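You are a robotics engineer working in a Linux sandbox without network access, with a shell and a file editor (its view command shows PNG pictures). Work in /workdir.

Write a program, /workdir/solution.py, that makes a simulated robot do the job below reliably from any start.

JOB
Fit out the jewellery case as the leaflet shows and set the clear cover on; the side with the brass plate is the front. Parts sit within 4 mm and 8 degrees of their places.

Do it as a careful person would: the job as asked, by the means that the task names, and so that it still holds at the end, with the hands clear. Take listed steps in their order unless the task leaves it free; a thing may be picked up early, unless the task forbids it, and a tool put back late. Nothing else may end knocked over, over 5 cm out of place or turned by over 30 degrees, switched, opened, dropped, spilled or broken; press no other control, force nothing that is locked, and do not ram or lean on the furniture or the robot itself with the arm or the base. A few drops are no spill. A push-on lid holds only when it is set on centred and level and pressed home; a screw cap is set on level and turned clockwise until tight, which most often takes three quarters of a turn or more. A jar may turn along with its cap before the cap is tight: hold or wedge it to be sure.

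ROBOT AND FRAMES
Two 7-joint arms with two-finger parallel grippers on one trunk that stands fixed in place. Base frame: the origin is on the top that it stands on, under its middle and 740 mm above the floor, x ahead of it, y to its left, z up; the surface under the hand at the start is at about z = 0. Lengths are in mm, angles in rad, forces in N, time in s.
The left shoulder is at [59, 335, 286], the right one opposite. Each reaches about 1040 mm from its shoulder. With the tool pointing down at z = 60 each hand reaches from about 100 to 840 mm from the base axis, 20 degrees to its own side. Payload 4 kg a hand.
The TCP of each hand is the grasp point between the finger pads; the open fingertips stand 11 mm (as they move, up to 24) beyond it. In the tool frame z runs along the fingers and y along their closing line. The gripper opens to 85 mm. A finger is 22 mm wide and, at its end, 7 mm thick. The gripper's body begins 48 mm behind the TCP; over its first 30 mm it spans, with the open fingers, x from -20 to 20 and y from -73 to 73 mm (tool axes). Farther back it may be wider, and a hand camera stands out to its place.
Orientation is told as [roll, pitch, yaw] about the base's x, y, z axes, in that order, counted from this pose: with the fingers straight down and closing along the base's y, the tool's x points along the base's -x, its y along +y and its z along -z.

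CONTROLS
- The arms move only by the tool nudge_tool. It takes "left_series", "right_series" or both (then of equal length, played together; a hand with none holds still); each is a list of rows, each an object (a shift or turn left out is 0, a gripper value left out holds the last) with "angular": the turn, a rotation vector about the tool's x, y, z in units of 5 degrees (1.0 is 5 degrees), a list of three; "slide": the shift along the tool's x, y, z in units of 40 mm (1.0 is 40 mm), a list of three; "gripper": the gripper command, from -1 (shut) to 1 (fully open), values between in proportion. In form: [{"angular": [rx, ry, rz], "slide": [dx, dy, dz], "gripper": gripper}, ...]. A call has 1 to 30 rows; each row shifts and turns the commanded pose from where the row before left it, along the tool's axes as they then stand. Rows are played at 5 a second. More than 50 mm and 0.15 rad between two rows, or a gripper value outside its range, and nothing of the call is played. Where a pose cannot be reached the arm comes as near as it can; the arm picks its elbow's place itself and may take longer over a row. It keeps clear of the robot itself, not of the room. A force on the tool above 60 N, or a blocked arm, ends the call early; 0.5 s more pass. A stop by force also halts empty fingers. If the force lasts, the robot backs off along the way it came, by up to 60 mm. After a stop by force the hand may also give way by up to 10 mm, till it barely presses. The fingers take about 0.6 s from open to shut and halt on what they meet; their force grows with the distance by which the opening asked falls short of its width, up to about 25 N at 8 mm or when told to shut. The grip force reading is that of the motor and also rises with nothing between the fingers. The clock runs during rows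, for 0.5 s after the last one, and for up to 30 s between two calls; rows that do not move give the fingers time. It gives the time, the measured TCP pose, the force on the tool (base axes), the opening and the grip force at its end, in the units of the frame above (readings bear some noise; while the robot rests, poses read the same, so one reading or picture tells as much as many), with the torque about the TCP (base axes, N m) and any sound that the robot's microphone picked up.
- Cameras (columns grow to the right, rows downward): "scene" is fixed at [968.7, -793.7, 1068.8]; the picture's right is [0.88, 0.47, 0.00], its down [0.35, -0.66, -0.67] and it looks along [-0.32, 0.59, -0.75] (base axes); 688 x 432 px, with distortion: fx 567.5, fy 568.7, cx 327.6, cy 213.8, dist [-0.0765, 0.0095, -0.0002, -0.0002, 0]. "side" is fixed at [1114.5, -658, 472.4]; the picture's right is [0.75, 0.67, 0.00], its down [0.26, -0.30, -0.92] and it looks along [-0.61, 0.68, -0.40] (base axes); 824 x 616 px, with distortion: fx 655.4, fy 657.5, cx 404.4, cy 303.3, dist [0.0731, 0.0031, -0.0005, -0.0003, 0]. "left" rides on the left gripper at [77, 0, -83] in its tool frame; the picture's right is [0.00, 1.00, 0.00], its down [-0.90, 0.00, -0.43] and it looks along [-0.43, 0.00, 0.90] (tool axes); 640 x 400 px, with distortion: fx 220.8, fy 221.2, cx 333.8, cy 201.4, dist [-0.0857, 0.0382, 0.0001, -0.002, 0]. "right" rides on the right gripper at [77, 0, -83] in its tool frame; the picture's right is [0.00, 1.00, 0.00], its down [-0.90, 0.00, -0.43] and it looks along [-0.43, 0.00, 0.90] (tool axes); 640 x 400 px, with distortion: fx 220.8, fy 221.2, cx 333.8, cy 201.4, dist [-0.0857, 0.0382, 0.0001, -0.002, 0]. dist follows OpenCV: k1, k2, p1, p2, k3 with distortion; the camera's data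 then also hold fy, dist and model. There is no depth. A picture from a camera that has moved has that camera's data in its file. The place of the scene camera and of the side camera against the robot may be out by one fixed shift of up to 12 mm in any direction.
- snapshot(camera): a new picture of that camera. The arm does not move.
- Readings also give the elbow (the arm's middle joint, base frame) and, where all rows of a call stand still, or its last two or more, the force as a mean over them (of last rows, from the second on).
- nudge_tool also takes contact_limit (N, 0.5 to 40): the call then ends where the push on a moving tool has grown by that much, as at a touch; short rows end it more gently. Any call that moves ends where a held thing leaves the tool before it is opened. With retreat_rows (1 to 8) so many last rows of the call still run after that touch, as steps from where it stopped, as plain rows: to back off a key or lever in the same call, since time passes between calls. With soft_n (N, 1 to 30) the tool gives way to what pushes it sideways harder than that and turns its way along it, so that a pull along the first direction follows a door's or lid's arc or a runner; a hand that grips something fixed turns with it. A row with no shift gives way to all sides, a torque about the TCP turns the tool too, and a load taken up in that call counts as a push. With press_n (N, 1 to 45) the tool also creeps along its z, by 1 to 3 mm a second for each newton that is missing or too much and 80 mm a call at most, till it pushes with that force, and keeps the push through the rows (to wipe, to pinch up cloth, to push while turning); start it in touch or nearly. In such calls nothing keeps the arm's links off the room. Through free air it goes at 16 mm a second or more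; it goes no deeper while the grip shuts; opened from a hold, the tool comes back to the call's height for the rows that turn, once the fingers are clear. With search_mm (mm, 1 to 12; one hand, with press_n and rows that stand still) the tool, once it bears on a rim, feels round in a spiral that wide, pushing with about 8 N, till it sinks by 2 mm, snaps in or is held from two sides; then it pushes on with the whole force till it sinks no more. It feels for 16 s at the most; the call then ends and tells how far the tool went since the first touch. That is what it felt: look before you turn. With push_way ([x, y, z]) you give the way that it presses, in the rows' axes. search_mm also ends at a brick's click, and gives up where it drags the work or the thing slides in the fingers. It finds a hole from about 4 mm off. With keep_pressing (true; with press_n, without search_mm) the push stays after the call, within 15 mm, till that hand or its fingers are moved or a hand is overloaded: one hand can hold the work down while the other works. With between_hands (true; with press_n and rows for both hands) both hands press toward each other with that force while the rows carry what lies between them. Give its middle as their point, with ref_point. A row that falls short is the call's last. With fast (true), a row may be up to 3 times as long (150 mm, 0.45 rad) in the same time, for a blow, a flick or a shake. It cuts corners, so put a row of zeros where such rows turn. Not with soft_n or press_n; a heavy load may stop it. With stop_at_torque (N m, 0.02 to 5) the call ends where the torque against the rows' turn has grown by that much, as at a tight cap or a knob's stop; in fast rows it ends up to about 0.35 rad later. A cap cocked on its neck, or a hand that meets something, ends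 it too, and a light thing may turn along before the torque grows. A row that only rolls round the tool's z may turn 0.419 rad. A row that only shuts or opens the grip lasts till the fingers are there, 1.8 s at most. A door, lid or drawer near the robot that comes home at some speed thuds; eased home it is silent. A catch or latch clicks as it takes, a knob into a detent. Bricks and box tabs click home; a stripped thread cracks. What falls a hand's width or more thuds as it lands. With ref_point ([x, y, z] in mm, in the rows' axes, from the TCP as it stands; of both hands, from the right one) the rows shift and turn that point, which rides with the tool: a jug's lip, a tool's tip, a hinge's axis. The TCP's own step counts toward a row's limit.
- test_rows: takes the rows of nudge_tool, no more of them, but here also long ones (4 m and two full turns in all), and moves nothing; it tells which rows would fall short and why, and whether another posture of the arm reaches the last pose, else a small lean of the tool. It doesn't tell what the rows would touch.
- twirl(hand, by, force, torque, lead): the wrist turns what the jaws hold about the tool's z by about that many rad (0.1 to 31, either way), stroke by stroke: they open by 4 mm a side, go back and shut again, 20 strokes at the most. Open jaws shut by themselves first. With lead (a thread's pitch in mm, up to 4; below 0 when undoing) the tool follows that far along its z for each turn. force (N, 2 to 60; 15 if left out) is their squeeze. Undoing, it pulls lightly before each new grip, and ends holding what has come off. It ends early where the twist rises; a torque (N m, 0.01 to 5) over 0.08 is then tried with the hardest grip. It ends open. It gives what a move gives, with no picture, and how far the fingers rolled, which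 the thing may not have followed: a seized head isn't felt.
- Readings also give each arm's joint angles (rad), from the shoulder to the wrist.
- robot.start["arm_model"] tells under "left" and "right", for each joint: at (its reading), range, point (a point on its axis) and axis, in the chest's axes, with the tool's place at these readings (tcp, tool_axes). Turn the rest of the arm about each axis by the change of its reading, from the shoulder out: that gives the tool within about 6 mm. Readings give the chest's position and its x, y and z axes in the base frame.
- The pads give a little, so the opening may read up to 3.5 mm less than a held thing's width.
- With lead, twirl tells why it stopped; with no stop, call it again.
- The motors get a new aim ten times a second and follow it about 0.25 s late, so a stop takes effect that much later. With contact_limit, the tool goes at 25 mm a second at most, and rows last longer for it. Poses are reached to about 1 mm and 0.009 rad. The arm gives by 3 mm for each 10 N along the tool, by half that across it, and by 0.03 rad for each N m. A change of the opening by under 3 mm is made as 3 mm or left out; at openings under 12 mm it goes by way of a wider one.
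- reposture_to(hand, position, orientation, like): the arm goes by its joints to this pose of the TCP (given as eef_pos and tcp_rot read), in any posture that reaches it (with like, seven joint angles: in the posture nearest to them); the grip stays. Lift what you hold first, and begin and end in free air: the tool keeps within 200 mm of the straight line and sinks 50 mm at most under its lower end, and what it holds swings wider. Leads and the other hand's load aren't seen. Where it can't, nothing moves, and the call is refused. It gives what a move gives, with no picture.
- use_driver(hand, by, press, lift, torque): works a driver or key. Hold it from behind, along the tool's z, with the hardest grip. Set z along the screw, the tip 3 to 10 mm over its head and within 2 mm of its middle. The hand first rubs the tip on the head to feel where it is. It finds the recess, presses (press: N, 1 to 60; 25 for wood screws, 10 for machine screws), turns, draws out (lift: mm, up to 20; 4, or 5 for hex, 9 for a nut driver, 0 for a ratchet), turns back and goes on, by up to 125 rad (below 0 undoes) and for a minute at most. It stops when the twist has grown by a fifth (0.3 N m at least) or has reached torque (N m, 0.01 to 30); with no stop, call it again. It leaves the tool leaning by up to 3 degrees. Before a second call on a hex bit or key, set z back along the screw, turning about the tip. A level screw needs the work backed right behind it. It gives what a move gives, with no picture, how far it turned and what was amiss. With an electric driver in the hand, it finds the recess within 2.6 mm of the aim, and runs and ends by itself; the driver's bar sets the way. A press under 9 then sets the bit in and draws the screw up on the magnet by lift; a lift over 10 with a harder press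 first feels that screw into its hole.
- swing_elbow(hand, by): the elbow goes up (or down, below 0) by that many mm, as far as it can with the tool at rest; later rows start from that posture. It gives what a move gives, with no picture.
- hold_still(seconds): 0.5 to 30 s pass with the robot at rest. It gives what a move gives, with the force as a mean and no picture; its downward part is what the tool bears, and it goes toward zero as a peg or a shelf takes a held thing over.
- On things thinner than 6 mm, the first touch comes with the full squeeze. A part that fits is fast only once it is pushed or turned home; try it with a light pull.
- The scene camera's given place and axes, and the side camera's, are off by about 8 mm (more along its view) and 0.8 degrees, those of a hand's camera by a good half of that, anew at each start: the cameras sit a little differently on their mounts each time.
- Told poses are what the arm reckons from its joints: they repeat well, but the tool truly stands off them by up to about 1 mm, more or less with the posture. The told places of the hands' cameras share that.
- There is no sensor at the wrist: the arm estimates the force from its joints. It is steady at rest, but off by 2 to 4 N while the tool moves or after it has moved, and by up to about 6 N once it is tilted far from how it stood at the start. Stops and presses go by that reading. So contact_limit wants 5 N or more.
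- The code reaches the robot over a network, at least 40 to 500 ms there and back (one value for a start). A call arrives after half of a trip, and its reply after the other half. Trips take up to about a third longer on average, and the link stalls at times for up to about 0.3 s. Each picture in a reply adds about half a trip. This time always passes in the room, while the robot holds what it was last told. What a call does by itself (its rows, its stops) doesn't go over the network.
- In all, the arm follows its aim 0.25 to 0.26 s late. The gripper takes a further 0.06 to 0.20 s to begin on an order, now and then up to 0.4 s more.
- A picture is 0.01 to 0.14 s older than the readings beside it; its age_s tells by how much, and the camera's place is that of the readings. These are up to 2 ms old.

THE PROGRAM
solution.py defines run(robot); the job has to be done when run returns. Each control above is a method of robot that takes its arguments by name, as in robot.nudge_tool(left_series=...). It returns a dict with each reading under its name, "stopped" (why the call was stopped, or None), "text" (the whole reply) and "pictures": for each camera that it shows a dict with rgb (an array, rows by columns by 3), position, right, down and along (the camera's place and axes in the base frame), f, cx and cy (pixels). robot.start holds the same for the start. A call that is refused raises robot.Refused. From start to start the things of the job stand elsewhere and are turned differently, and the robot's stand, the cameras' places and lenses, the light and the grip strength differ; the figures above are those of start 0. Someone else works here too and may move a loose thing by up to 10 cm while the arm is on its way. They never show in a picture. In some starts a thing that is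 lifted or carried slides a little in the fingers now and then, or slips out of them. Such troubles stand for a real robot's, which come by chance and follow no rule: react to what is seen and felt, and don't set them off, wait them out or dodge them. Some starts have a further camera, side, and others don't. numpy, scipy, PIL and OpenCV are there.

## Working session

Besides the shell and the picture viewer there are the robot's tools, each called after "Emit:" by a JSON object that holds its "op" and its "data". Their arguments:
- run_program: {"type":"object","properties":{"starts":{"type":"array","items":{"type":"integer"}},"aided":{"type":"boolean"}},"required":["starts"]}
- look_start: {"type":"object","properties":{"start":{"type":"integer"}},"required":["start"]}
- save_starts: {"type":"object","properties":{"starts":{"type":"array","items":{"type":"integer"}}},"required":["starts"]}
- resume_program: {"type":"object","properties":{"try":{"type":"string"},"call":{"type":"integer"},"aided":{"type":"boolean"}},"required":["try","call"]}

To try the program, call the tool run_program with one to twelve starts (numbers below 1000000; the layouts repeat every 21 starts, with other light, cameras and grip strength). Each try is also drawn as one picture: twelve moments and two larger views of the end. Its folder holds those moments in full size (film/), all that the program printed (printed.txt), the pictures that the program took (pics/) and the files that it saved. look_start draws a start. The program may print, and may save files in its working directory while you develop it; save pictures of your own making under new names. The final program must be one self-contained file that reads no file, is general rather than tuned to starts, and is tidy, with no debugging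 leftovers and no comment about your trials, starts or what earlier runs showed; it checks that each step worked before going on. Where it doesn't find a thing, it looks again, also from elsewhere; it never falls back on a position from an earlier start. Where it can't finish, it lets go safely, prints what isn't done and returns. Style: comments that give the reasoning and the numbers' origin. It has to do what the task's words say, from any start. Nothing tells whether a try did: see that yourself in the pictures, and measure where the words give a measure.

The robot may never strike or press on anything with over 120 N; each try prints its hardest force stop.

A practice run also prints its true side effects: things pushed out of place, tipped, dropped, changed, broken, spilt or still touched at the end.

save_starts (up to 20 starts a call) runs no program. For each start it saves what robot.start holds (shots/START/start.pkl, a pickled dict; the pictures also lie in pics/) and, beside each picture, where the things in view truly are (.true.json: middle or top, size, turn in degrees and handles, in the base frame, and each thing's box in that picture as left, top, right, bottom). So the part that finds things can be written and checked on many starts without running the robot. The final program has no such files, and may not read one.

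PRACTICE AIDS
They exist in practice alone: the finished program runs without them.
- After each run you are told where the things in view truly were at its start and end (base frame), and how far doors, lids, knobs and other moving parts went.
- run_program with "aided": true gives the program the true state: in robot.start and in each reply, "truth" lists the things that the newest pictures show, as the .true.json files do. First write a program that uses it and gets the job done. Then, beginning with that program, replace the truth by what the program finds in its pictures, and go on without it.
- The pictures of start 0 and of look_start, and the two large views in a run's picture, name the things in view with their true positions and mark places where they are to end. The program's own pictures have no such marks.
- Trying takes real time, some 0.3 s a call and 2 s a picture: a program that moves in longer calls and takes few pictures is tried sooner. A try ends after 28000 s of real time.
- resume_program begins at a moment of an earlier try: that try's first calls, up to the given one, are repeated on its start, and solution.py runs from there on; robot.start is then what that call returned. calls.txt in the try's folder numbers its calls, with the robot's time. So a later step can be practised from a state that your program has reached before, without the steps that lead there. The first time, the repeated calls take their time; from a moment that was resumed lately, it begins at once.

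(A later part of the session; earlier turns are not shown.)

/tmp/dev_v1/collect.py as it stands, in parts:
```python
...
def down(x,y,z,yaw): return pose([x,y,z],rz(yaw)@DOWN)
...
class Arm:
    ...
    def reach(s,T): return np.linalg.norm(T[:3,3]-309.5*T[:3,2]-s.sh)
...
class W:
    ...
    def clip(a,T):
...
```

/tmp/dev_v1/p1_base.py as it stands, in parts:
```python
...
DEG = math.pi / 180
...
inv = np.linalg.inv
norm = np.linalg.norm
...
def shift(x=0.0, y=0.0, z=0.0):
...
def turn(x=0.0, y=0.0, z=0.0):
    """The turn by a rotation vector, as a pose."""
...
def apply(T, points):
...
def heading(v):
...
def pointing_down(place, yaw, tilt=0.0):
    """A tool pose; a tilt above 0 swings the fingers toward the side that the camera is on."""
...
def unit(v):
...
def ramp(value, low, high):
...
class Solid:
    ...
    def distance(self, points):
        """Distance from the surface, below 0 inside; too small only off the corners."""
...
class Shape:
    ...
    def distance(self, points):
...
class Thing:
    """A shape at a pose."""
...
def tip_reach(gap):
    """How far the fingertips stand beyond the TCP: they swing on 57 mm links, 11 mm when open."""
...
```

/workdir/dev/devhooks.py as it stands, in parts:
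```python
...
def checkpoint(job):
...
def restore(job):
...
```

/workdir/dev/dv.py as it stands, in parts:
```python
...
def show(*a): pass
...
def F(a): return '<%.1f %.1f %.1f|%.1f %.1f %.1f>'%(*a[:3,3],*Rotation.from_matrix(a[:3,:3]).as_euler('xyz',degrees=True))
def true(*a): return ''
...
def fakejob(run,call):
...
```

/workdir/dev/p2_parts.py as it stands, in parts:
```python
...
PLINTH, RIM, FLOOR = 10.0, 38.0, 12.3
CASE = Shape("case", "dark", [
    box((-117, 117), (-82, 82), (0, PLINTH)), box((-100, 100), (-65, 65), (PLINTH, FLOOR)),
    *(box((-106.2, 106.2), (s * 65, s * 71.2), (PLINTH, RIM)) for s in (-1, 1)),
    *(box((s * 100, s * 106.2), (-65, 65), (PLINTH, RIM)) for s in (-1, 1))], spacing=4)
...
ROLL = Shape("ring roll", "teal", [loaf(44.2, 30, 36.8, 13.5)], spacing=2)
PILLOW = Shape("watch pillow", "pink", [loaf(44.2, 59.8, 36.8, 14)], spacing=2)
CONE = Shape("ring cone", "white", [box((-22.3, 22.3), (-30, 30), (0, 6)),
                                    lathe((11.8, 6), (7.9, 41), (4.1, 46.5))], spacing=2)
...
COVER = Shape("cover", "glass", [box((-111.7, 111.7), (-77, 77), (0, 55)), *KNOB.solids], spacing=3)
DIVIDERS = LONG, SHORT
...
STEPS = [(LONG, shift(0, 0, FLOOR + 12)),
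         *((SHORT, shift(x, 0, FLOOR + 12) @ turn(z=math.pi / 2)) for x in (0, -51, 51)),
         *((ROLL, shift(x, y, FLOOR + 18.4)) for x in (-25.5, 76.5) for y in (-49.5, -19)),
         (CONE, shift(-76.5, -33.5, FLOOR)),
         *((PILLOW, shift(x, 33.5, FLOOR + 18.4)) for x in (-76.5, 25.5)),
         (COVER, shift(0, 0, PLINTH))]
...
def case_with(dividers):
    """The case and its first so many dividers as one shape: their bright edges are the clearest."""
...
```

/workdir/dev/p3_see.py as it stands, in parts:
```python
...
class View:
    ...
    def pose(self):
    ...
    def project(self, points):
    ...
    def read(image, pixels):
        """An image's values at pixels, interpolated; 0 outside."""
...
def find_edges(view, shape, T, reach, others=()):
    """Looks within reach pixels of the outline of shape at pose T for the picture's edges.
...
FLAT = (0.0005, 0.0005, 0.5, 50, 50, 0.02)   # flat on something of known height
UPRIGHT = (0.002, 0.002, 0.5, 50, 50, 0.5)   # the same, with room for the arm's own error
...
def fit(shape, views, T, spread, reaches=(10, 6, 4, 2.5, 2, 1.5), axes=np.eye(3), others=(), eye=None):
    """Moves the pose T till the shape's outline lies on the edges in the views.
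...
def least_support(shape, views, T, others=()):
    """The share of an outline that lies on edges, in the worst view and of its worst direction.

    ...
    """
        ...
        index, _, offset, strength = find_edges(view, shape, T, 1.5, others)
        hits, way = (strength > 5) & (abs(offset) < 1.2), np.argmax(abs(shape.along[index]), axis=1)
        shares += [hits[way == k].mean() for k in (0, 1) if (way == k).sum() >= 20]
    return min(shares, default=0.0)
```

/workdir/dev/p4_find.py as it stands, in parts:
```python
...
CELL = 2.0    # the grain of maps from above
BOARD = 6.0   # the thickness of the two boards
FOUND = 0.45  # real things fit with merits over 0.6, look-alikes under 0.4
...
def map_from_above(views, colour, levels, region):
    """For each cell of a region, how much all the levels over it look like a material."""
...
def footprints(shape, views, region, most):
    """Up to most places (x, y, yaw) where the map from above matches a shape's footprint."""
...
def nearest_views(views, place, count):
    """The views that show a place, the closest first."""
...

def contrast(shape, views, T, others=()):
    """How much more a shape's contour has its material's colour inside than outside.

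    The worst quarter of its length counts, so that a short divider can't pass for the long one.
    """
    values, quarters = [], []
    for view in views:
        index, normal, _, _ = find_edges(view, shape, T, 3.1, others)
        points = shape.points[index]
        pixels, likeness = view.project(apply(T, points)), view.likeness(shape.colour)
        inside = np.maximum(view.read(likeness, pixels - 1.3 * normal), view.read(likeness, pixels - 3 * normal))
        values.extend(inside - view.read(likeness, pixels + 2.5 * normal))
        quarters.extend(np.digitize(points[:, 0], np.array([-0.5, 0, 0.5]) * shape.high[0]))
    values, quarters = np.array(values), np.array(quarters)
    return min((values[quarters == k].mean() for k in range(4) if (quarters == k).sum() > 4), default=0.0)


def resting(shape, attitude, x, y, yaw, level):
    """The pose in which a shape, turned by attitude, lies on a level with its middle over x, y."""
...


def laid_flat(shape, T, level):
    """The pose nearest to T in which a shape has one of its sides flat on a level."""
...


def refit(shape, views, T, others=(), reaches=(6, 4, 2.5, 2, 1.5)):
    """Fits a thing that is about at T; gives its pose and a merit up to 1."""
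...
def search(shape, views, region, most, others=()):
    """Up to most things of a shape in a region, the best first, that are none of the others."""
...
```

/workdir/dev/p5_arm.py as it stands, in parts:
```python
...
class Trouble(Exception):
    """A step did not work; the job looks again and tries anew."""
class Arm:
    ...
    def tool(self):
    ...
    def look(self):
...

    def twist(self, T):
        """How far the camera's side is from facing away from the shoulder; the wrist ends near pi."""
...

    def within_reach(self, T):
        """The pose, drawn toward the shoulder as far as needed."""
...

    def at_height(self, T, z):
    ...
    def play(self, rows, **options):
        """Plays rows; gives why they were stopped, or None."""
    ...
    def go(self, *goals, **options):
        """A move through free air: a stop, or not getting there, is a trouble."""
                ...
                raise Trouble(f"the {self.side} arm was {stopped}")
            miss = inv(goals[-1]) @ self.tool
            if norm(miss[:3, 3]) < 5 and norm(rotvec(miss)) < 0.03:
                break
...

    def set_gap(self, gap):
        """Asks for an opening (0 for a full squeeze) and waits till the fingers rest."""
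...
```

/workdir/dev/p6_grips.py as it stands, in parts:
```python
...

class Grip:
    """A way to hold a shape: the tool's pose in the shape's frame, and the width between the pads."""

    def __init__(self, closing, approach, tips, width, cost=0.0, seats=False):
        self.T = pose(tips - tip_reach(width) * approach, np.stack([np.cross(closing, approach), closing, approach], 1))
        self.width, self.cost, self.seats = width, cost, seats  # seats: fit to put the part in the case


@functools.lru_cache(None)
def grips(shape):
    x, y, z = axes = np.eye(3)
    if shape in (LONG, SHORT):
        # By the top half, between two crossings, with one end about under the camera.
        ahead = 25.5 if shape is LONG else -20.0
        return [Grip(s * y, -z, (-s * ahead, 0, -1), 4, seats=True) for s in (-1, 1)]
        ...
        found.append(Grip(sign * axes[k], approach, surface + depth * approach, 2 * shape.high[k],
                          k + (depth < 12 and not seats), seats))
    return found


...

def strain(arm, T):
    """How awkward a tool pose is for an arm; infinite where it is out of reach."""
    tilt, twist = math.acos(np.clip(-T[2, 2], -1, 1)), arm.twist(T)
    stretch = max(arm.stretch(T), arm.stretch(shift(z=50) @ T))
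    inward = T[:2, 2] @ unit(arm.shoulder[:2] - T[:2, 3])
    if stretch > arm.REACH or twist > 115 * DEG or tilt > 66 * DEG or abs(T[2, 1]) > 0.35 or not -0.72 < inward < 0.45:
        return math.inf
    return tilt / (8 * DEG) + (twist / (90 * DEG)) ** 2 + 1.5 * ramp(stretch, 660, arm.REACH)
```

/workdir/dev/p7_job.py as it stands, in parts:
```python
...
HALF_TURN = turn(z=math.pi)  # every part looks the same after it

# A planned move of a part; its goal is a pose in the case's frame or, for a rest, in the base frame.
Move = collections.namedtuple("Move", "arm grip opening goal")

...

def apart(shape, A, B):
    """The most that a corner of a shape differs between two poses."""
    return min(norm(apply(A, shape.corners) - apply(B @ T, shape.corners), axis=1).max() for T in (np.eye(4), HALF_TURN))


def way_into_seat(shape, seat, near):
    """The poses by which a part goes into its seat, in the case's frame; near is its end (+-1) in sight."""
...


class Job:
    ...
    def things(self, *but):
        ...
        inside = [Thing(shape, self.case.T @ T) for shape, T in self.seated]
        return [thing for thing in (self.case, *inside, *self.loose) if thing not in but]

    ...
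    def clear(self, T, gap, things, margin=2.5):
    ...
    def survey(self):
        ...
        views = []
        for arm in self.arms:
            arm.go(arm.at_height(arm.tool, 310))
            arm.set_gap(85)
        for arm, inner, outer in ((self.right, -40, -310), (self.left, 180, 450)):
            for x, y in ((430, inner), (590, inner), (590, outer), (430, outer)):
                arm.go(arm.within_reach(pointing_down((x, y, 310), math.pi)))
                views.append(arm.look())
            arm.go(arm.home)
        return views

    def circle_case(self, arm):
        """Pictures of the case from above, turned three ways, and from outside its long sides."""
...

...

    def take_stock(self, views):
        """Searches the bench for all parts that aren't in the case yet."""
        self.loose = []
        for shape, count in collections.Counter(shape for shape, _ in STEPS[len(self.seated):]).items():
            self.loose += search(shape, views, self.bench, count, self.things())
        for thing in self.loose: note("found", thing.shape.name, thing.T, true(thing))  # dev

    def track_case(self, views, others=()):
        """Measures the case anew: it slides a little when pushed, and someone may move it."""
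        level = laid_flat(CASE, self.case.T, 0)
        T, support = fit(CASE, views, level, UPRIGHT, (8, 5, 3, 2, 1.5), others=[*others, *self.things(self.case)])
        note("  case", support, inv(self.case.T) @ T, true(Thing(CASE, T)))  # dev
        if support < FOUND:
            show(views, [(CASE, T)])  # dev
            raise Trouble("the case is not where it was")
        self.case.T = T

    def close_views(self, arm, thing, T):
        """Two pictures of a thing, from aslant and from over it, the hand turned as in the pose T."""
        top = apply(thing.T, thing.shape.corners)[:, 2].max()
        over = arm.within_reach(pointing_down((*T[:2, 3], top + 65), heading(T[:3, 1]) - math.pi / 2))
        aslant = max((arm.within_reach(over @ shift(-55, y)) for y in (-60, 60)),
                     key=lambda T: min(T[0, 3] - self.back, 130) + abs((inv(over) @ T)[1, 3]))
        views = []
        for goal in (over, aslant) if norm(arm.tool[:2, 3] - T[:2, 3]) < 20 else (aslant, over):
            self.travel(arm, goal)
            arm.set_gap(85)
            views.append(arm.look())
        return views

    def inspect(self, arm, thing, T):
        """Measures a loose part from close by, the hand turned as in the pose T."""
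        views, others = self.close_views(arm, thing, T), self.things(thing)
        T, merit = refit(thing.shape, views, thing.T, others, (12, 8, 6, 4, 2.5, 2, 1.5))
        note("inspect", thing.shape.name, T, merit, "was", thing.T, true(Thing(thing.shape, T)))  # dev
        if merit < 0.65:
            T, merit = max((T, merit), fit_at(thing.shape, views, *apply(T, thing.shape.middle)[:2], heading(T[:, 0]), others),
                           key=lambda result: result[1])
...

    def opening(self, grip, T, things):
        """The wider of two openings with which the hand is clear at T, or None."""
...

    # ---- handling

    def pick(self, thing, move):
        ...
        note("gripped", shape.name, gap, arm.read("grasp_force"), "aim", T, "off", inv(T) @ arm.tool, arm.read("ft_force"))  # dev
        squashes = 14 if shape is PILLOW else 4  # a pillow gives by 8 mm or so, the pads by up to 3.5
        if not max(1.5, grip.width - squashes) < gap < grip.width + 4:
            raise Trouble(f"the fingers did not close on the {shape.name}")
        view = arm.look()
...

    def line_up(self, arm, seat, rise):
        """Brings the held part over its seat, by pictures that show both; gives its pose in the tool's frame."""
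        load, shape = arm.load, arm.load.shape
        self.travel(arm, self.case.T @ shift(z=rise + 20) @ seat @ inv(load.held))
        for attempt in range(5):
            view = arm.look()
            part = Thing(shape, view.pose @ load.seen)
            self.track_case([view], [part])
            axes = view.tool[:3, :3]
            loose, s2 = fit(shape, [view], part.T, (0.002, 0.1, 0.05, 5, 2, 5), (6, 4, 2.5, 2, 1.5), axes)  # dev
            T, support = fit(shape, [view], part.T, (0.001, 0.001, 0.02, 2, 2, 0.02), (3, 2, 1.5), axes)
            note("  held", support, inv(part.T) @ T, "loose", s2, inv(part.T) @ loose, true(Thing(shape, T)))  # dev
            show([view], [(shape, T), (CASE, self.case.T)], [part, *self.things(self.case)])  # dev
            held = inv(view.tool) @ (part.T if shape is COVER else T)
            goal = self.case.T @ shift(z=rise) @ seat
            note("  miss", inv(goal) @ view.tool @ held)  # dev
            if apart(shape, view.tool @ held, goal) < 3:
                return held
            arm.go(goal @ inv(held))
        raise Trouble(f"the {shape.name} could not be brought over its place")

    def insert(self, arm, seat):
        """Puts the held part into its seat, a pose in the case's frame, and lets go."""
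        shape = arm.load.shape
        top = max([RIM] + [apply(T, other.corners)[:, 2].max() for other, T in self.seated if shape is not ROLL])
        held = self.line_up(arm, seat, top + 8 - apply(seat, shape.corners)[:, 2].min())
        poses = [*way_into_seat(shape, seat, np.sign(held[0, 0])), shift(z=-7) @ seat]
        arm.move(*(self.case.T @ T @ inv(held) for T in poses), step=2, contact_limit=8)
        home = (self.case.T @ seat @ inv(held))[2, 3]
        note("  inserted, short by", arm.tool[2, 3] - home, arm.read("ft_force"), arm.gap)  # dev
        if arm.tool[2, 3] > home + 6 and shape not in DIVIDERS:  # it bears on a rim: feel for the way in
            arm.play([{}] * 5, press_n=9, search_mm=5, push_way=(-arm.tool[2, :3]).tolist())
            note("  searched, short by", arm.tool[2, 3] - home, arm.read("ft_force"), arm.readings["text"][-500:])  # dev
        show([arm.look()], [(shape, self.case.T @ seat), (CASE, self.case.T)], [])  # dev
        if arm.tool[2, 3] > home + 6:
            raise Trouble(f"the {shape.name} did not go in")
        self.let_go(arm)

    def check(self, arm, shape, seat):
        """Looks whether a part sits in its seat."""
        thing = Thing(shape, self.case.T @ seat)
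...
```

```bash
cd /workdir; python3 - <<'E'
def sub(f,a,b,n=1):
    s=open(f).read(); assert s.count(a)>=1,(f,a); open(f,'w').write(s.replace(a,b) if n==0 else s.replace(a,b,n))
def cut(f,a,b,new):
    s=open(f).read();i=s.index(a);j=s.index(b,i) if b else len(s);open(f,'w').write(s[:i]+new+s[j:])
sub('dev/p3_see.py','hits, way = (strength > 5) & (abs(offset) < 1.2)','hits, way = (strength > 10) & (abs(offset) < 1.2)')
sub('dev/p3_see.py','if (way == k).sum() >= 20]','if (way == k).sum() >= 15]')
cut('dev/p4_find.py','def contrast(','def resting(','''def contrast(shape, views, T, others=()):
    """How much more a shape's contour has its material's colour inside than outside.

    Of a divider the worst quarter counts, so that a short one can't pass for the long one.
    """
    values, quarters = [], []
    borders = np.array([-0.5, 0, 0.5] if shape in DIVIDERS else []) * shape.high[0]
    for view in views:
        index, normal, _, _ = find_edges(view, shape, T, 3.1, others)
        pixels, likeness = view.project(apply(T, shape.points[index])), view.likeness(shape.colour)
        inside = np.maximum(view.read(likeness, pixels - 1.3 * normal), view.read(likeness, pixels - 3 * normal))
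        values.extend(inside - view.read(likeness, pixels + 2.5 * normal))
        quarters.extend(np.digitize(shape.points[index, 0], borders))
    values, quarters = np.array(values), np.array(quarters)
    return min((values[quarters == k].mean() for k in range(4) if (quarters == k).sum() > 4), default=1.0)


''')
s=open('dev/p4_find.py').read()
s+='''

def sits(shape, views, seat, others):
    """Whether a part is seen at a pose, as it would be when fully down."""
    if shape is COVER:
        T, merit = refit(COVER, views, seat, others)
        note("  check", merit, inv(seat) @ T, true(Thing(shape, T)))  # dev
        return merit > FOUND and apart(COVER, T, seat) < 5
    T, support = fit(shape, views, seat, FLAT, (3, 2.5, 2, 1.5), others=others)
    # In the case's shade, pillows and the cone differ too little in colour from their cells.
    coloured = shape in (PILLOW, CONE) or min(contrast(shape, [view], T, others) for view in views) > 0.2
    note("  check", support, [contrast(shape, [view], T, others) for view in views], inv(seat) @ T, true(Thing(shape, T)))  # dev
    return support > 0.6 and coloured and apart(shape, T, seat) < 4
'''
s=s.replace('''def laid_flat(''','''def apart(shape, A, B):
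    """The most that a corner of a shape differs between two poses."""
    return norm(apply(A, shape.corners) - apply(B, shape.corners), axis=1).max()


def laid_flat(''')
open('dev/p4_find.py','w').write(s)
cut('dev/p5_arm.py','    def twist(self, T):','    def within_reach','')
sub('dev/p5_arm.py','''            miss = inv(goals[-1]) @ self.tool
''','''            if self.load and not self.load.grip.holds(self.gap):
                raise Trouble(f"the {self.load.shape.name} slipped out of the fingers")
            miss = inv(goals[-1]) @ self.tool
''')
cut('dev/p6_grips.py','class Grip:','@functools.lru_cache(None)\ndef grips','''class Grip:
    """A way to hold a shape: the tool's pose in the shape's frame, and the width between the pads."""

    def __init__(self, closing, approach, tips, width, cost=0.0, seats=False, give=4.0):
        self.T = pose(tips - tip_reach(width) * approach, np.stack([np.cross(closing, approach), closing, approach], 1))
        self.width, self.cost = width, cost
        self.seats = seats  # whether the part can be put in the case like this
        self.give = give    # how much less than the width the opening may read

    def holds(self, gap):
        return max(1.5, self.width - self.give) < gap < self.width + 4


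''')
sub('dev/p6_grips.py',"k + (depth < 12 and not seats), seats))","k + (depth < 12 and not seats), seats, 14 if shape is PILLOW else 4))")
cut('dev/p6_grips.py','def strain(',None,'''def strain(arm, T):
    """How awkward tool poses (an array of them) are for an arm; infinite where they are out of reach."""
    place, closing, fingers = T[..., :3, 3], T[..., :3, 1], T[..., :3, 2]
    wrist = place - arm.WRIST * fingers - arm.shoulder
    stretch = np.maximum(norm(wrist, axis=-1), norm(wrist + (0, 0, 50), axis=-1))  # with room to lift
    away = unit(place[..., :2] - arm.shoulder[:2])
    tilt, outward = np.arccos(np.clip(-fingers[..., 2], -1, 1)), (fingers[..., :2] * away).sum(axis=-1)
    # The wrist's joint ends where the camera's side faces the shoulder.
    twist = np.arccos(np.clip((unit(closing[..., 1::-1] * (-1, 1)) * away).sum(axis=-1), -1, 1))
    possible = ((stretch < arm.REACH) & (twist < 115 * DEG) & (tilt < 66 * DEG)
                & (abs(closing[..., 2]) < 0.35) & (outward > -0.45) & (outward < 0.72))
    return np.where(possible, tilt / (8 * DEG) + (twist / (90 * DEG)) ** 2 + 1.5 * ramp(stretch, 660, arm.REACH), np.inf)
''')
f='dev/p7_job.py'
cut(f,'def apart(','def way_into_seat','')
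sub(f,'''# A planned move of a part; its goal is a pose in the case's frame or, for a rest, in the base frame.
Move = collections.namedtuple("Move", "arm grip opening goal")''','''# A planned move of a part, either to a rest (a pose in the base frame) or to its seat (in the case's).
Move = collections.namedtuple("Move", "arm grip opening rest seat")''')
sub(f,"        return [thing for thing in (self.case, *inside, *self.loose) if thing not in but]","        return [thing for thing in (self.case, *inside, *self.loose) if thing and thing not in but]")
cut(f,'''        for arm in self.arms:
            arm.go(arm.at_height(arm.tool, 310))''','    def circle_case','''        for arm, inner, outer in ((self.right, -40, -310), (self.left, 180, 450)):
            for x, y in ((430, inner), (590, inner), (590, outer), (430, outer)):
                self.travel(arm, arm.within_reach(pointing_down((x, y, 310), math.pi)))
                arm.set_gap(85)
                views.append(arm.look())
        return views

''')
cut(f,'    def take_stock(','    def close_views','''    def take_stock(self, views):
        """Searches the bench for all parts that aren't in the case yet."""
        self.loose = []
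        for shape, count in collections.Counter(shape for shape, _ in STEPS[len(self.seated):]).items():
            self.loose += search(shape, views, self.bench, count, self.things())
        for thing in self.loose: note("found", thing.shape.name, thing.T, true(thing))  # dev

    def fit_case(self, views, T, reaches, others=()):
        """Fits the case, with what is in it, from the pose T on; gives its pose and least support."""
        shape = case_with(min(len(self.seated), 4))
        others = [*others, *(Thing(other, T @ seat) for other, seat in self.seated[4:])]
        T, _ = fit(shape, views, laid_flat(CASE, T, 0), UPRIGHT, reaches, others=others)
        return T, least_support(shape, views, T, others)

    def track_case(self, views, others=()):
        """Measures the case anew, as it slides when pushed; False if it isn't about where it was."""
        T, support = self.fit_case(views, self.case.T, (8, 5, 3, 2, 1.5), others)
        note("  case", support, inv(self.case.T) @ T, true(Thing(CASE, T)))  # dev
        if support < 0.55: show(views, [(CASE, T)])  # dev
        if support > 0.55:  # it comes to over 0.65 in its place and under 0.5 beside it
            self.case.T = T
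        return support > 0.55

    def find_case(self, views):
        """Finds the case anew, as someone may have moved it; its front is where it turned least."""
        guesses = [self.case.T]
        for x, y, yaw, _ in footprints(CASE, views, self.bench, 2):
            guesses += [shift(x, y) @ turn(z=yaw + k * math.pi / 2) for k in range(4)
                        if math.cos(yaw + k * math.pi / 2 - heading(self.case.T[:, 0])) > 0]
        fits = [self.fit_case(nearest_views(views, T[:3, 3], 2), T, (14, 10, 6, 4, 2.5, 2, 1.5)) for T in guesses]
        T, support = max(fits, key=lambda result: result[1])
        note("  find case", fits, true(Thing(CASE, T)))  # dev
        if support < 0.4:
            raise Trouble("the case is not to be seen")
        self.case.T = T

''')
cut(f,'    def opening(self','    # ---- handling','''    def free_spots(self, thing):
        """Places where a board is seen to be bare, with room for a part, the roomiest first."""
        arm = min(self.arms, key=lambda arm: norm(arm.shoulder - thing.middle))
        over = pointing_down((*(thing.T[:2, 3] + self.case.T[:2, 3]) / 2, 230), math.pi)
        views = []
        for y in (-70, 70):
            self.travel(arm, arm.within_reach(shift(y=y) @ over))
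            views.append(arm.look())
        x, y, board = map_from_above(views, "board", (BOARD,), self.bench)
        cells = np.stack([x, y, 0 * x + BOARD + 14], axis=-1)
        for other in self.things(thing):  # the board shows through the cover
            board[other.distance(cells.reshape(-1, 3)).reshape(x.shape) < 5] = 0
        room = CELL * cv2.distanceTransform((board > 0.7).astype(np.uint8), cv2.DIST_L2, 5)
        spots = []
        while len(spots) < 12 and room.max() > norm(thing.shape.high[:2]) + 4:
            spots.append(cells.reshape(-1, 3)[room.argmax(), :2])
            room[np.hypot(x - spots[-1][0], y - spots[-1][1]) < 35] = 0
        note("spots", spots)  # dev
        return spots

    def plan(self, thing, seat, spots=()):
        """The cost of the easiest way from where a part lies to its seat, and the first move of it.

        The way may lead over rests on the spots, to change hands or to stand the part up. It is
        the shortest path through poses and grips; only the grips on that path are tested for room.
        """
        shape, things, seats = thing.shape, self.things(thing), (seat, seat @ HALF_TURN)
        attitudes = [np.eye(4)]
        if shape in (ROLL, PILLOW):
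            attitudes += [turn(*sign * math.pi / 2 * axis) for sign in (-1, 1) for axis in np.eye(3)[:2]]
        rests = [resting(shape, attitude, *spot, yaw, BOARD)
                 for spot in spots for attitude in attitudes for yaw in np.arange(12) * 30 * DEG]
        poses = np.array([thing.T, *rests, *(self.case.T @ T for T in seats)])
        holds = list(itertools.product(self.arms, grips(shape)))
        tools = poses[:, None] @ np.array([grip.T for grip in grips(shape)])
        cost = np.hstack([strain(arm, tools) for arm in self.arms]) + [grip.cost / 2 for _, grip in holds]
        cost[1:-2] += np.repeat(0.2 * np.arange(len(spots)), 12 * len(attitudes))[:, None]
        cost[-2:, [not grip.seats for _, grip in holds]] = np.inf

        @functools.lru_cache(None)
        def opening(at, hold):
            grip = holds[hold][1]
            return next((grip.width + spare for spare in ((18,) if at else (18, 9))
                         if self.clear(poses[at] @ grip.T, grip.width + spare, things, 6 if at else 2.5)), None)

        while True:
            lying = np.r_[np.full(len(rests) + 1, np.inf), 0, 0]  # the cost from each pose on
            for _ in range(3):
                held = (cost + lying[:, None]).min(axis=0)        # and from each grip on
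                lying[:-2] = 10 + (cost[:-2] + held).min(axis=1)
            if lying[0] == np.inf:
                return math.inf, None
            path, at = [], 0
            while at <= len(rests) and len(path) < 6:
                hold = np.argmin(cost[at] + held)
                path.append((at, hold))
                at = np.argmin(cost[:, hold] + lying)
                path.append((at, hold))
            cramped = [step for step in path if step[0] <= len(rests) and not opening(*step)]
            if not cramped:
                to, hold = path[1]
                note("  plan", lying[0], [(holds[h][0].side, poses[a], poses[a] @ holds[h][1].T) for a, h in path] if rests else "")  # dev
                goal = (rests[to - 1], None) if to <= len(rests) else (None, seats[to - len(rests) - 1])
                return lying[0], Move(*holds[hold], opening(0, hold), *goal)
            cost[cramped[0]] = np.inf

''')
cut(f,'        squashes = 14','            raise Trouble(f"the fingers did not','        if not grip.holds(gap):\n')
cut(f,'    def line_up(',None,'''    def line_up(self, arm, seat, rise):
        """Brings the held part over its seat, by pictures that show both; gives its pose in the tool's frame."""
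        load, shape = arm.load, arm.load.shape
        self.travel(arm, self.case.T @ shift(z=rise + 20) @ seat @ inv(load.held))
        for attempt in range(5):
            view = arm.look()
            part = Thing(shape, view.pose @ load.seen)
            if not self.track_case([view], [part]):
                raise Trouble("the case is not where it was")
            axes = view.tool[:3, :3]
            loose, s2 = fit(shape, [view], part.T, (0.002, 0.1, 0.05, 5, 2, 5), (6, 4, 2.5, 2, 1.5), axes)  # dev
            T, support = fit(shape, [view], part.T, (0.001, 0.001, 0.02, 2, 2, 0.02), (3, 2, 1.5), axes)
            note("  held", support, inv(part.T) @ T, "loose", s2, inv(part.T) @ loose, true(Thing(shape, T)))  # dev
            show([view], [(shape, T), (CASE, self.case.T)], [part, *self.things(self.case)])  # dev
            held = inv(view.tool) @ (part.T if shape is COVER else T)
            goal = self.case.T @ shift(z=rise) @ seat
            note("  miss", inv(goal) @ view.tool @ held)  # dev
            if apart(shape, view.tool @ held, goal) < 3:
                return held
            arm.go(goal @ inv(held))
        raise Trouble(f"the {shape.name} could not be brought over its place")

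    def insert(self, arm, seat):
        """Puts the held part into its seat, a pose in the case's frame, and lets go."""
        shape = arm.load.shape
        top = max([RIM] + [apply(T, other.corners)[:, 2].max() for other, T in self.seated if shape is not ROLL])
        held = self.line_up(arm, seat, top + 8 - apply(seat, shape.corners)[:, 2].min())
        poses = [*way_into_seat(shape, seat, np.sign(held[0, 0])), shift(z=-7) @ seat]
        arm.move(*(self.case.T @ T @ inv(held) for T in poses), step=2, contact_limit=8)
        home = (self.case.T @ seat @ inv(held))[2, 3] + 4
        note("  inserted, short by", arm.tool[2, 3] - home + 4, arm.read("ft_force"), arm.gap)  # dev
        # Where it bears on a rim, or on the other half of a joint, feel for the way in.
        if home < arm.tool[2, 3] < home + (10 if shape in DIVIDERS else 30):
            arm.play([{}] * 5, press_n=9, search_mm=2 if shape in DIVIDERS else 5, push_way=(-arm.tool[2, :3]).tolist())
            arm.move(shift(z=2) @ arm.tool)  # 9 N bend the arm by nearly 3 mm
            note("  searched, short by", arm.tool[2, 3] - home + 4, arm.read("ft_force"), [l for l in arm.readings["text"].splitlines() if "touch" in l])  # dev
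        if arm.tool[2, 3] > home: show([arm.look()], [(shape, self.case.T @ seat), (CASE, self.case.T)], [])  # dev
        if arm.tool[2, 3] > home:
            raise Trouble(f"the {shape.name} did not go in")
        self.let_go(arm)

    def check(self, arm, shape, seat):
        """Looks whether a part sits in its seat."""
        thing = Thing(shape, self.case.T @ seat)
        views = self.close_views(arm, thing, arm.tool)
        good = self.track_case(views, [thing]) and sits(shape, views, self.case.T @ seat, self.things())
        show(views, [(shape, self.case.T @ seat), (CASE, self.case.T)], self.things(self.case))  # dev
        if not good:
            raise Trouble(f"the {shape.name} does not sit in its place")
        self.seated.append((shape, seat))

    def advance(self, shape, seat):
        """Makes one move toward getting a part of that shape into its seat."""
        things, spots = [thing for thing in self.loose if thing.shape is shape], ()
        if not things:
            raise Trouble(f"no {shape.name} is to be seen")
        plans = [(*self.plan(thing, seat), thing) for thing in things]
        if not any(move for _, move, _ in plans):
            spots = self.free_spots(things[0])
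            plans = [(*self.plan(thing, seat, spots), thing) for thing in things]
        _, move, thing = min(plans, key=lambda plan: plan[0])
        if not move:
            raise Trouble(f"there is no way to take the {shape.name} to its place")
        self.inspect(move.arm, thing, thing.T @ move.grip.T)
        _, move = self.plan(thing, seat, spots)
        if move:
            self.pick(thing, move)
            if move.seat is None:
                self.set_down(move.arm, move.rest)
            else:
                self.insert(move.arm, move.seat)
                self.check(move.arm, shape, move.seat)

    def free_hands(self):
        """Puts back what a hand still holds."""
        for arm in self.arms:
            if arm.asked == 0:
                arm.play([{}] * 4)  # fingers that lost a part take a moment to shut
                if arm.load and arm.load.grip.holds(arm.gap):
                    self.set_down(arm, arm.load.origin)
                else:
                    arm.load = None
                    arm.set_gap(min(arm.gap + 10, 85))

    def recover(self):
        """Frees the hands and finds everything anew."""
        self.free_hands()
        views = self.survey()
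        self.find_case(views)
        shape, seat = STEPS[len(self.seated)]
        if sits(shape, nearest_views(views, apply(self.case.T, seat[:3, 3]), 2), self.case.T @ seat, self.things()):
            self.seated.append((shape, seat))
        self.take_stock(views)


def run(robot):
    job = Job(robot)
    if not restore(job):  # dev
        job.get_bearings()
    troubles, lost = 0, False
    while len(job.seated) < len(STEPS) and troubles < 4:
        try:
            if lost:
                job.recover()
                lost = False
            else:
                checkpoint(job)  # dev
                job.advance(*STEPS[len(job.seated)])
        except Trouble as trouble:
            note("TROUBLE", trouble)  # dev
            print(trouble)
            troubles, lost = troubles + 1, True
    for arm in job.arms:
        arm.go(arm.at_height(arm.tool, 320), arm.home)
    print("seated", len(job.seated))
''')
E
cd dev; cat > t18.py <<'E'
exec(open('/workdir/dev/dv.py').read())
def _fmt(a):
    if isinstance(a,np.ndarray) and a.shape==(4,4): return F(a)
    if isinstance(a,(list,tuple)): return '['+' '.join(map(_fmt,a))+']'
    return str(a)
def note(*a): print(*map(_fmt,a))
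for call in (236,253):
    job=fakejob('012_start3',call)
    th=[t for t in job.loose if t.shape is ROLL][0];print(F(th.T))
    t0=time.time();print(job.plan(th,STEPS[7][1])[0],time.time()-t0)
    for spots in ([(604,0),(620,30),(630,-190),(504,380),(600,-200)],[(604,0)]):
        t0=time.time();print(job.plan(th,STEPS[7][1],np.array(spots))[0],time.time()-t0)
E
python3 t18.py 2>&1 | grep -v Warn
```

```text
<733.6 -127.4 15.0|90.0 -0.0 71.2>
inf 0.023653030395507812
  plan 47.20285945267859 [[right <733.6 -127.4 15.0|90.0 -0.0 71.2> <733.6 -127.4 30.1|-180.0 -0.0 -18.8>] [right <630.0 -190.0 21.0|90.0 0.0 30.0> <630.0 -190.0 36.1|180.0 -0.0 -60.0>] [right <630.0 -190.0 21.0|90.0 0.0 30.0> <634.2 -197.3 35.7|180.0 30.0 -60.0>] [right <630.0 -190.0 24.4|0.0 0.0 180.0> <630.0 -204.7 32.9|180.0 -60.0 90.0>] [right <630.0 -190.0 24.4|0.0 0.0 180.0> <630.0 -190.0 53.4|180.0 0.0 90.0>] [right <532.6 100.2 30.6|0.1 0.1 96.3> <532.6 100.3 59.7|179.9 0.1 6.3>]]
47.20285945267859 0.29460763931274414
inf 0.16878080368041992
<604.0 0.1 21.1|90.1 0.0 90.1>
inf 0.001056671142578125
  plan 45.953381296333056 [[right <604.0 0.1 21.1|90.1 0.0 90.1> <604.0 0.1 36.2|180.0 0.1 0.1>] [right <630.0 -190.0 21.0|90.0 0.0 30.0> <630.0 -190.0 36.1|180.0 -0.0 -60.0>] [right <630.0 -190.0 21.0|90.0 0.0 30.0> <634.2 -197.3 35.7|180.0 30.0 -60.0>] [right <630.0 -190.0 24.4|0.0 0.0 180.0> <630.0 -204.7 32.9|180.0 -60.0 90.0>] [right <630.0 -190.0 24.4|0.0 0.0 180.0> <630.0 -190.0 53.4|180.0 0.0 90.0>] [right <532.6 100.2 30.6|0.1 0.1 96.3> <532.6 100.3 59.7|179.9 0.1 6.3>]]
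45.953381296333056 0.34613633155822754
inf 0.24059295654296875
```

```bash
cd /workdir; ls; ls dev; wc -l dev/p*.py dev/devhooks.py; cat dev/p1_base.py dev/p2_parts.py
```

```text
dev
pics
runs
shots
solution.py
start0
v
__pycache__
build.py
cal_004_start0.npy
cal_005_start21.npy
cam.py
collect.py
collect2.py
devhooks.py
dv.py
extra.py
fit0.py
leaf.py
mlib.py
mont.py
p1_base.py
p2_parts.py
p3_see.py
p4_find.py
p5_arm.py
p6_grips.py
p7_job.py
show.py
t1.py
t10.py
t11.py
t12.py
t13.py
t14.py
t15.py
t16.py
t17.py
t18.py
t19.py
t2.py
t20.py
t3.py
t4.py
t5.py
t6.py
t7.py
t8.py
t9.py
truth.py
  207 dev/p1_base.py
   34 dev/p2_parts.py
  209 dev/p3_see.py
  177 dev/p4_find.py
  107 dev/p5_arm.py
   63 dev/p6_grips.py
  433 dev/p7_job.py
   61 dev/devhooks.py
 1291 total
"""Fits out the jewellery case as its leaflet shows and sets the clear cover on.

Everything is measured with the hands' cameras, by fitting the outlines of known shapes to the
pictures. Lengths are in mm and angles in rad; a pose is a 4 x 4 matrix in the base frame.
"""
import collections
import functools
import itertools
import math

import cv2
import numpy as np
from scipy.spatial import ConvexHull
from scipy.spatial.transform import Rotation

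DEG = math.pi / 180
DOWN = np.diag([-1.0, 1.0, -1.0])  # the tool's axes at roll = pitch = yaw = 0
inv = np.linalg.inv
norm = np.linalg.norm


# ------------------------------------------------------------------------------------ poses

def pose(place=(0, 0, 0), axes=np.eye(3)):
    T = np.eye(4)
    T[:3, :3], T[:3, 3] = axes, place
    return T


def shift(x=0.0, y=0.0, z=0.0):
    return pose((x, y, z))


def turn(x=0.0, y=0.0, z=0.0):
    """The turn by a rotation vector, as a pose."""
    return pose(axes=Rotation.from_rotvec((x, y, z)).as_matrix())


def apply(T, points):
    return np.asarray(points, float) @ T[:3, :3].T + T[:3, 3]


def rotvec(T):
    return Rotation.from_matrix(T[:3, :3]).as_rotvec()


def heading(v):
    return math.atan2(v[1], v[0])


def lean(T):
    """How far a pose's z is from upright."""
    return math.acos(np.clip(T[2, 2], -1, 1))


def pointing_down(place, yaw, tilt=0.0):
    """A tool pose; a tilt above 0 swings the fingers toward the side that the camera is on."""
    return shift(*place) @ turn(z=yaw) @ pose(axes=DOWN) @ turn(y=tilt)


def unit(v):
    return v / np.maximum(norm(v, axis=-1, keepdims=True), 1e-9)


def ramp(value, low, high):
    return np.clip((value - low) / (high - low), 0, 1)


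# ----------------------------------------------------------------------------------- shapes

class Solid:
    """The convex hull of some points."""

    def __init__(self, points):
        self.points = np.array(points, float)
        self.hull = ConvexHull(self.points)
        self.planes = np.unique(self.hull.equations.round(6), axis=0)

    def edges(self):
        """Yields the two ends of each edge and the normals of the faces that meet there."""
        normals = self.hull.equations[:, :3]
        for i, (corners, others) in enumerate(zip(self.hull.simplices, self.hull.neighbors)):
            for k, j in enumerate(others):
                if j > i and normals[i] @ normals[j] < 0.9999:
                    yield *self.points[np.delete(corners, k)], normals[i], normals[j]

    def distance(self, points):
        """Distance from the surface, below 0 inside; too small only off the corners."""
        return (points @ self.planes[:, :3].T + self.planes[:, 3]).max(axis=-1)

    def span(self, origin, rays):
        """Where origin + t * ray enters and leaves the solid; it misses where enters > leaves."""
        rate = rays @ self.planes[:, :3].T
        t = -(self.planes[:, :3] @ origin + self.planes[:, 3]) / np.where(rate == 0, 1e-12, rate)
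        return np.where(rate < 0, t, -np.inf).max(axis=1), np.where(rate >= 0, t, np.inf).min(axis=1)


def box(xs, ys, zs):
    return Solid(list(itertools.product(xs, ys, zs)))


def lathe(*rings):
    """A solid of revolution about z, from (radius, z) pairs."""
    angles = np.arange(20) * math.pi / 10
    return Solid([(r * math.cos(a), r * math.sin(a), z) for r, z in rings for a in angles])


def loaf(length, width, height, radius):
    """A block round its middle with flat ends across x and the two upper long edges rounded."""
    arc = [(width / 2 - radius * (1 - math.cos(a)), height / 2 - radius * (1 - math.sin(a)))
           for a in np.linspace(0, math.pi / 2, 7)]
    profile = arc + [(width / 2, -height / 2)]
    return Solid([(x, s * y, z) for x in (-length / 2, length / 2) for s in (-1, 1) for y, z in profile])


class Shape:
    """A rigid thing made of convex solids, with sample points along its edges."""

    def __init__(self, name, colour, solids, spacing=3.0):
        self.name, self.colour, self.solids = name, colour, solids
        self.corners = np.vstack([s.points for s in solids])
        self.low, self.high = self.corners.min(axis=0), self.corners.max(axis=0)
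        self.middle, self.radius = (self.low + self.high) / 2, norm(self.high - self.low) / 2
        samples = []
        for solid in solids:
            for a, b, one, other in solid.edges():
                count = max(1, round(norm(b - a) / spacing))
                samples += [(a + (b - a) * (k + 0.5) / count, unit(b - a), one, other) for k in range(count)]
        points, _, one, other = samples = np.array(samples).transpose(1, 0, 2)
        # Of the four quarters round a real edge one is filled (a ridge) or three are (a nook).
        filled = sum(self.distance(points + 0.2 * (i * one + j * other)) < 0
                     for i in (-1, 1) for j in (-1, 1))
        self.sharp = (one * other).sum(axis=1) < 0.7
        real = np.where(self.sharp, filled % 2 == 1, self.distance(points + 0.1 * (one + other)) > 0)
        self.points, self.along, self.one, self.other = samples[:, real]
        self.sharp = self.sharp[real]

    def distance(self, points):
        return np.min([s.distance(points) for s in self.solids], axis=0)

    def blocks(self, origin, points, reach=1.0):
        """Which sight lines from origin meet the shape before reach times the way to the points."""
        met = np.zeros(len(points), bool)
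        for solid in self.solids:
            enters, leaves = solid.span(origin, points - origin)
            met |= (enters < leaves - 1e-4) & (enters < reach) & (leaves > 0)
        return met

    def outline(self, origin, pixel):
        """The edge samples seen from origin, given the angle that a pixel takes up.

        Gives their indices, the way across each edge (outward on the contour), and which lie on
        the contour. Inner edges within 3.5 pixels of the contour would be taken for it.
        """
        rays = self.points - origin
        facing = (rays * self.one).sum(axis=1) < 0, (rays * self.other).sum(axis=1) < 0
        index = np.flatnonzero(np.where(self.sharp, facing[0] | facing[1], facing[0] != facing[1]))
        points, rays = self.points[index], rays[index]
        across = unit(np.cross(rays, self.along[index]))
        across *= np.where((across * (self.one + self.other)[index]).sum(axis=1) < 0, -1, 1)[:, None]
        step = across * pixel * norm(rays, axis=1, keepdims=True)
        contour = ~self.blocks(origin, points + 0.3 * step, np.inf)
        inner = self.blocks(origin, points + 3.5 * step, np.inf) & self.blocks(origin, points - 3.5 * step, np.inf)
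        keep = ~self.blocks(origin, points, 0.995) & (contour | inner & self.sharp[index])
        return index[keep], across[keep], contour[keep]


class Thing:
    """A shape at a pose."""

    def __init__(self, shape, T):
        self.shape, self.T = shape, T

    @property
    def middle(self):
        return apply(self.T, self.shape.middle)

    def distance(self, points):
        return self.shape.distance(apply(inv(self.T), points))

    def near_sight(self, origin, target, radius):
        """Whether it comes within radius of the straight line from origin to target."""
        way = target - origin
        along = np.clip((self.middle - origin) @ way / max(way @ way, 1e-9), 0, 1)
        return norm(origin + along * way - self.middle) < radius + self.shape.radius


def tip_reach(gap):
    """How far the fingertips stand beyond the TCP: they swing on 57 mm links, 11 mm when open."""
    return math.sqrt(57 ** 2 - (gap / 2 - 5.5) ** 2) - 32.4


def gripper(gap):
    """The gripper at an opening, in the tool frame, traced from the hand cameras' pictures."""
    tip, face = tip_reach(gap), gap / 2
    solids = [box((-38, 38), (-45, 45), (-170, -66)), box((-20, 20), (-45, 45), (-70, -48))]
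    for side in (-1, 1):
        def slices(*rows):
            return Solid([(x, side * y, z) for half, ys, z in rows for x in (-half, half) for y in ys])
        solids += [slices((11, (face, face + 7.5), tip), (11, (face, face + 7.5), tip - 38)),
                   slices((7, (face, face + 7.5), tip - 8), (7, (face, face + 15), tip - 38)),
                   slices((14, (face + 1, face + 15), tip - 37), (14, (face + 1, face + 33), tip - 47),
                          (14, (face + 1, face + 33), tip - 57)),
                   slices((20, (face + 1, face + 15), tip - 40), (20, (face + 1, face + 33), tip - 52),
                          (20, (6, 70), -80))]
    return solids


# The sizes of the kit were measured by fitting these shapes to close pictures from many sides.
# The case's frame lies under its middle, with x along its length and the brass plate toward -y.
PLINTH, RIM, FLOOR = 10.0, 38.0, 12.3
CASE = Shape("case", "dark", [
    box((-117, 117), (-82, 82), (0, PLINTH)), box((-100, 100), (-65, 65), (PLINTH, FLOOR)),
    *(box((-106.2, 106.2), (s * 65, s * 71.2), (PLINTH, RIM)) for s in (-1, 1)),
    *(box((s * 100, s * 106.2), (-65, 65), (PLINTH, RIM)) for s in (-1, 1))], spacing=4)
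LONG = Shape("long divider", "wood", [box((-102.5, 102.5), (-2, 2), (-12, 0)), *(
    box(xs, (-2, 2), (0, 12)) for xs in ((-102.5, -53.5), (-48.5, -2.5), (2.5, 48.5), (53.5, 102.5)))], spacing=2)
SHORT = Shape("short divider", "wood", [box((-67.5, 67.5), (-2, 2), (-12, 12))], spacing=2)
ROLL = Shape("ring roll", "teal", [loaf(44.2, 30, 36.8, 13.5)], spacing=2)
PILLOW = Shape("watch pillow", "pink", [loaf(44.2, 59.8, 36.8, 14)], spacing=2)
CONE = Shape("ring cone", "white", [box((-22.3, 22.3), (-30, 30), (0, 6)),
                                    lathe((11.8, 6), (7.9, 41), (4.1, 46.5))], spacing=2)
KNOB = Shape("knob", "mauve", [lathe((7, 62.4), (11, 66.4), (11, 78), (7, 82))], spacing=2)
COVER = Shape("cover", "glass", [box((-111.7, 111.7), (-77, 77), (0, 55)), *KNOB.solids], spacing=3)
DIVIDERS = LONG, SHORT

# The leaflet's steps in their order: each part with its seat in the case's frame. Dividers at
# x = 0 and +-51 and at y = 0 leave cells of 47 x 63 mm inside the lining.
STEPS = [(LONG, shift(0, 0, FLOOR + 12)),
         *((SHORT, shift(x, 0, FLOOR + 12) @ turn(z=math.pi / 2)) for x in (0, -51, 51)),
         *((ROLL, shift(x, y, FLOOR + 18.4)) for x in (-25.5, 76.5) for y in (-49.5, -19)),
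         (CONE, shift(-76.5, -33.5, FLOOR)),
         *((PILLOW, shift(x, 33.5, FLOOR + 18.4)) for x in (-76.5, 25.5)),
         (COVER, shift(0, 0, PLINTH))]


@functools.lru_cache(None)
def case_with(dividers):
    """The case and its first so many dividers as one shape: their bright edges are the clearest."""
    solids = [Solid(apply(seat, solid.points)) for shape, seat in STEPS[:dividers] for solid in shape.solids]
    return Shape("case", "dark", CASE.solids + solids, spacing=4)
```

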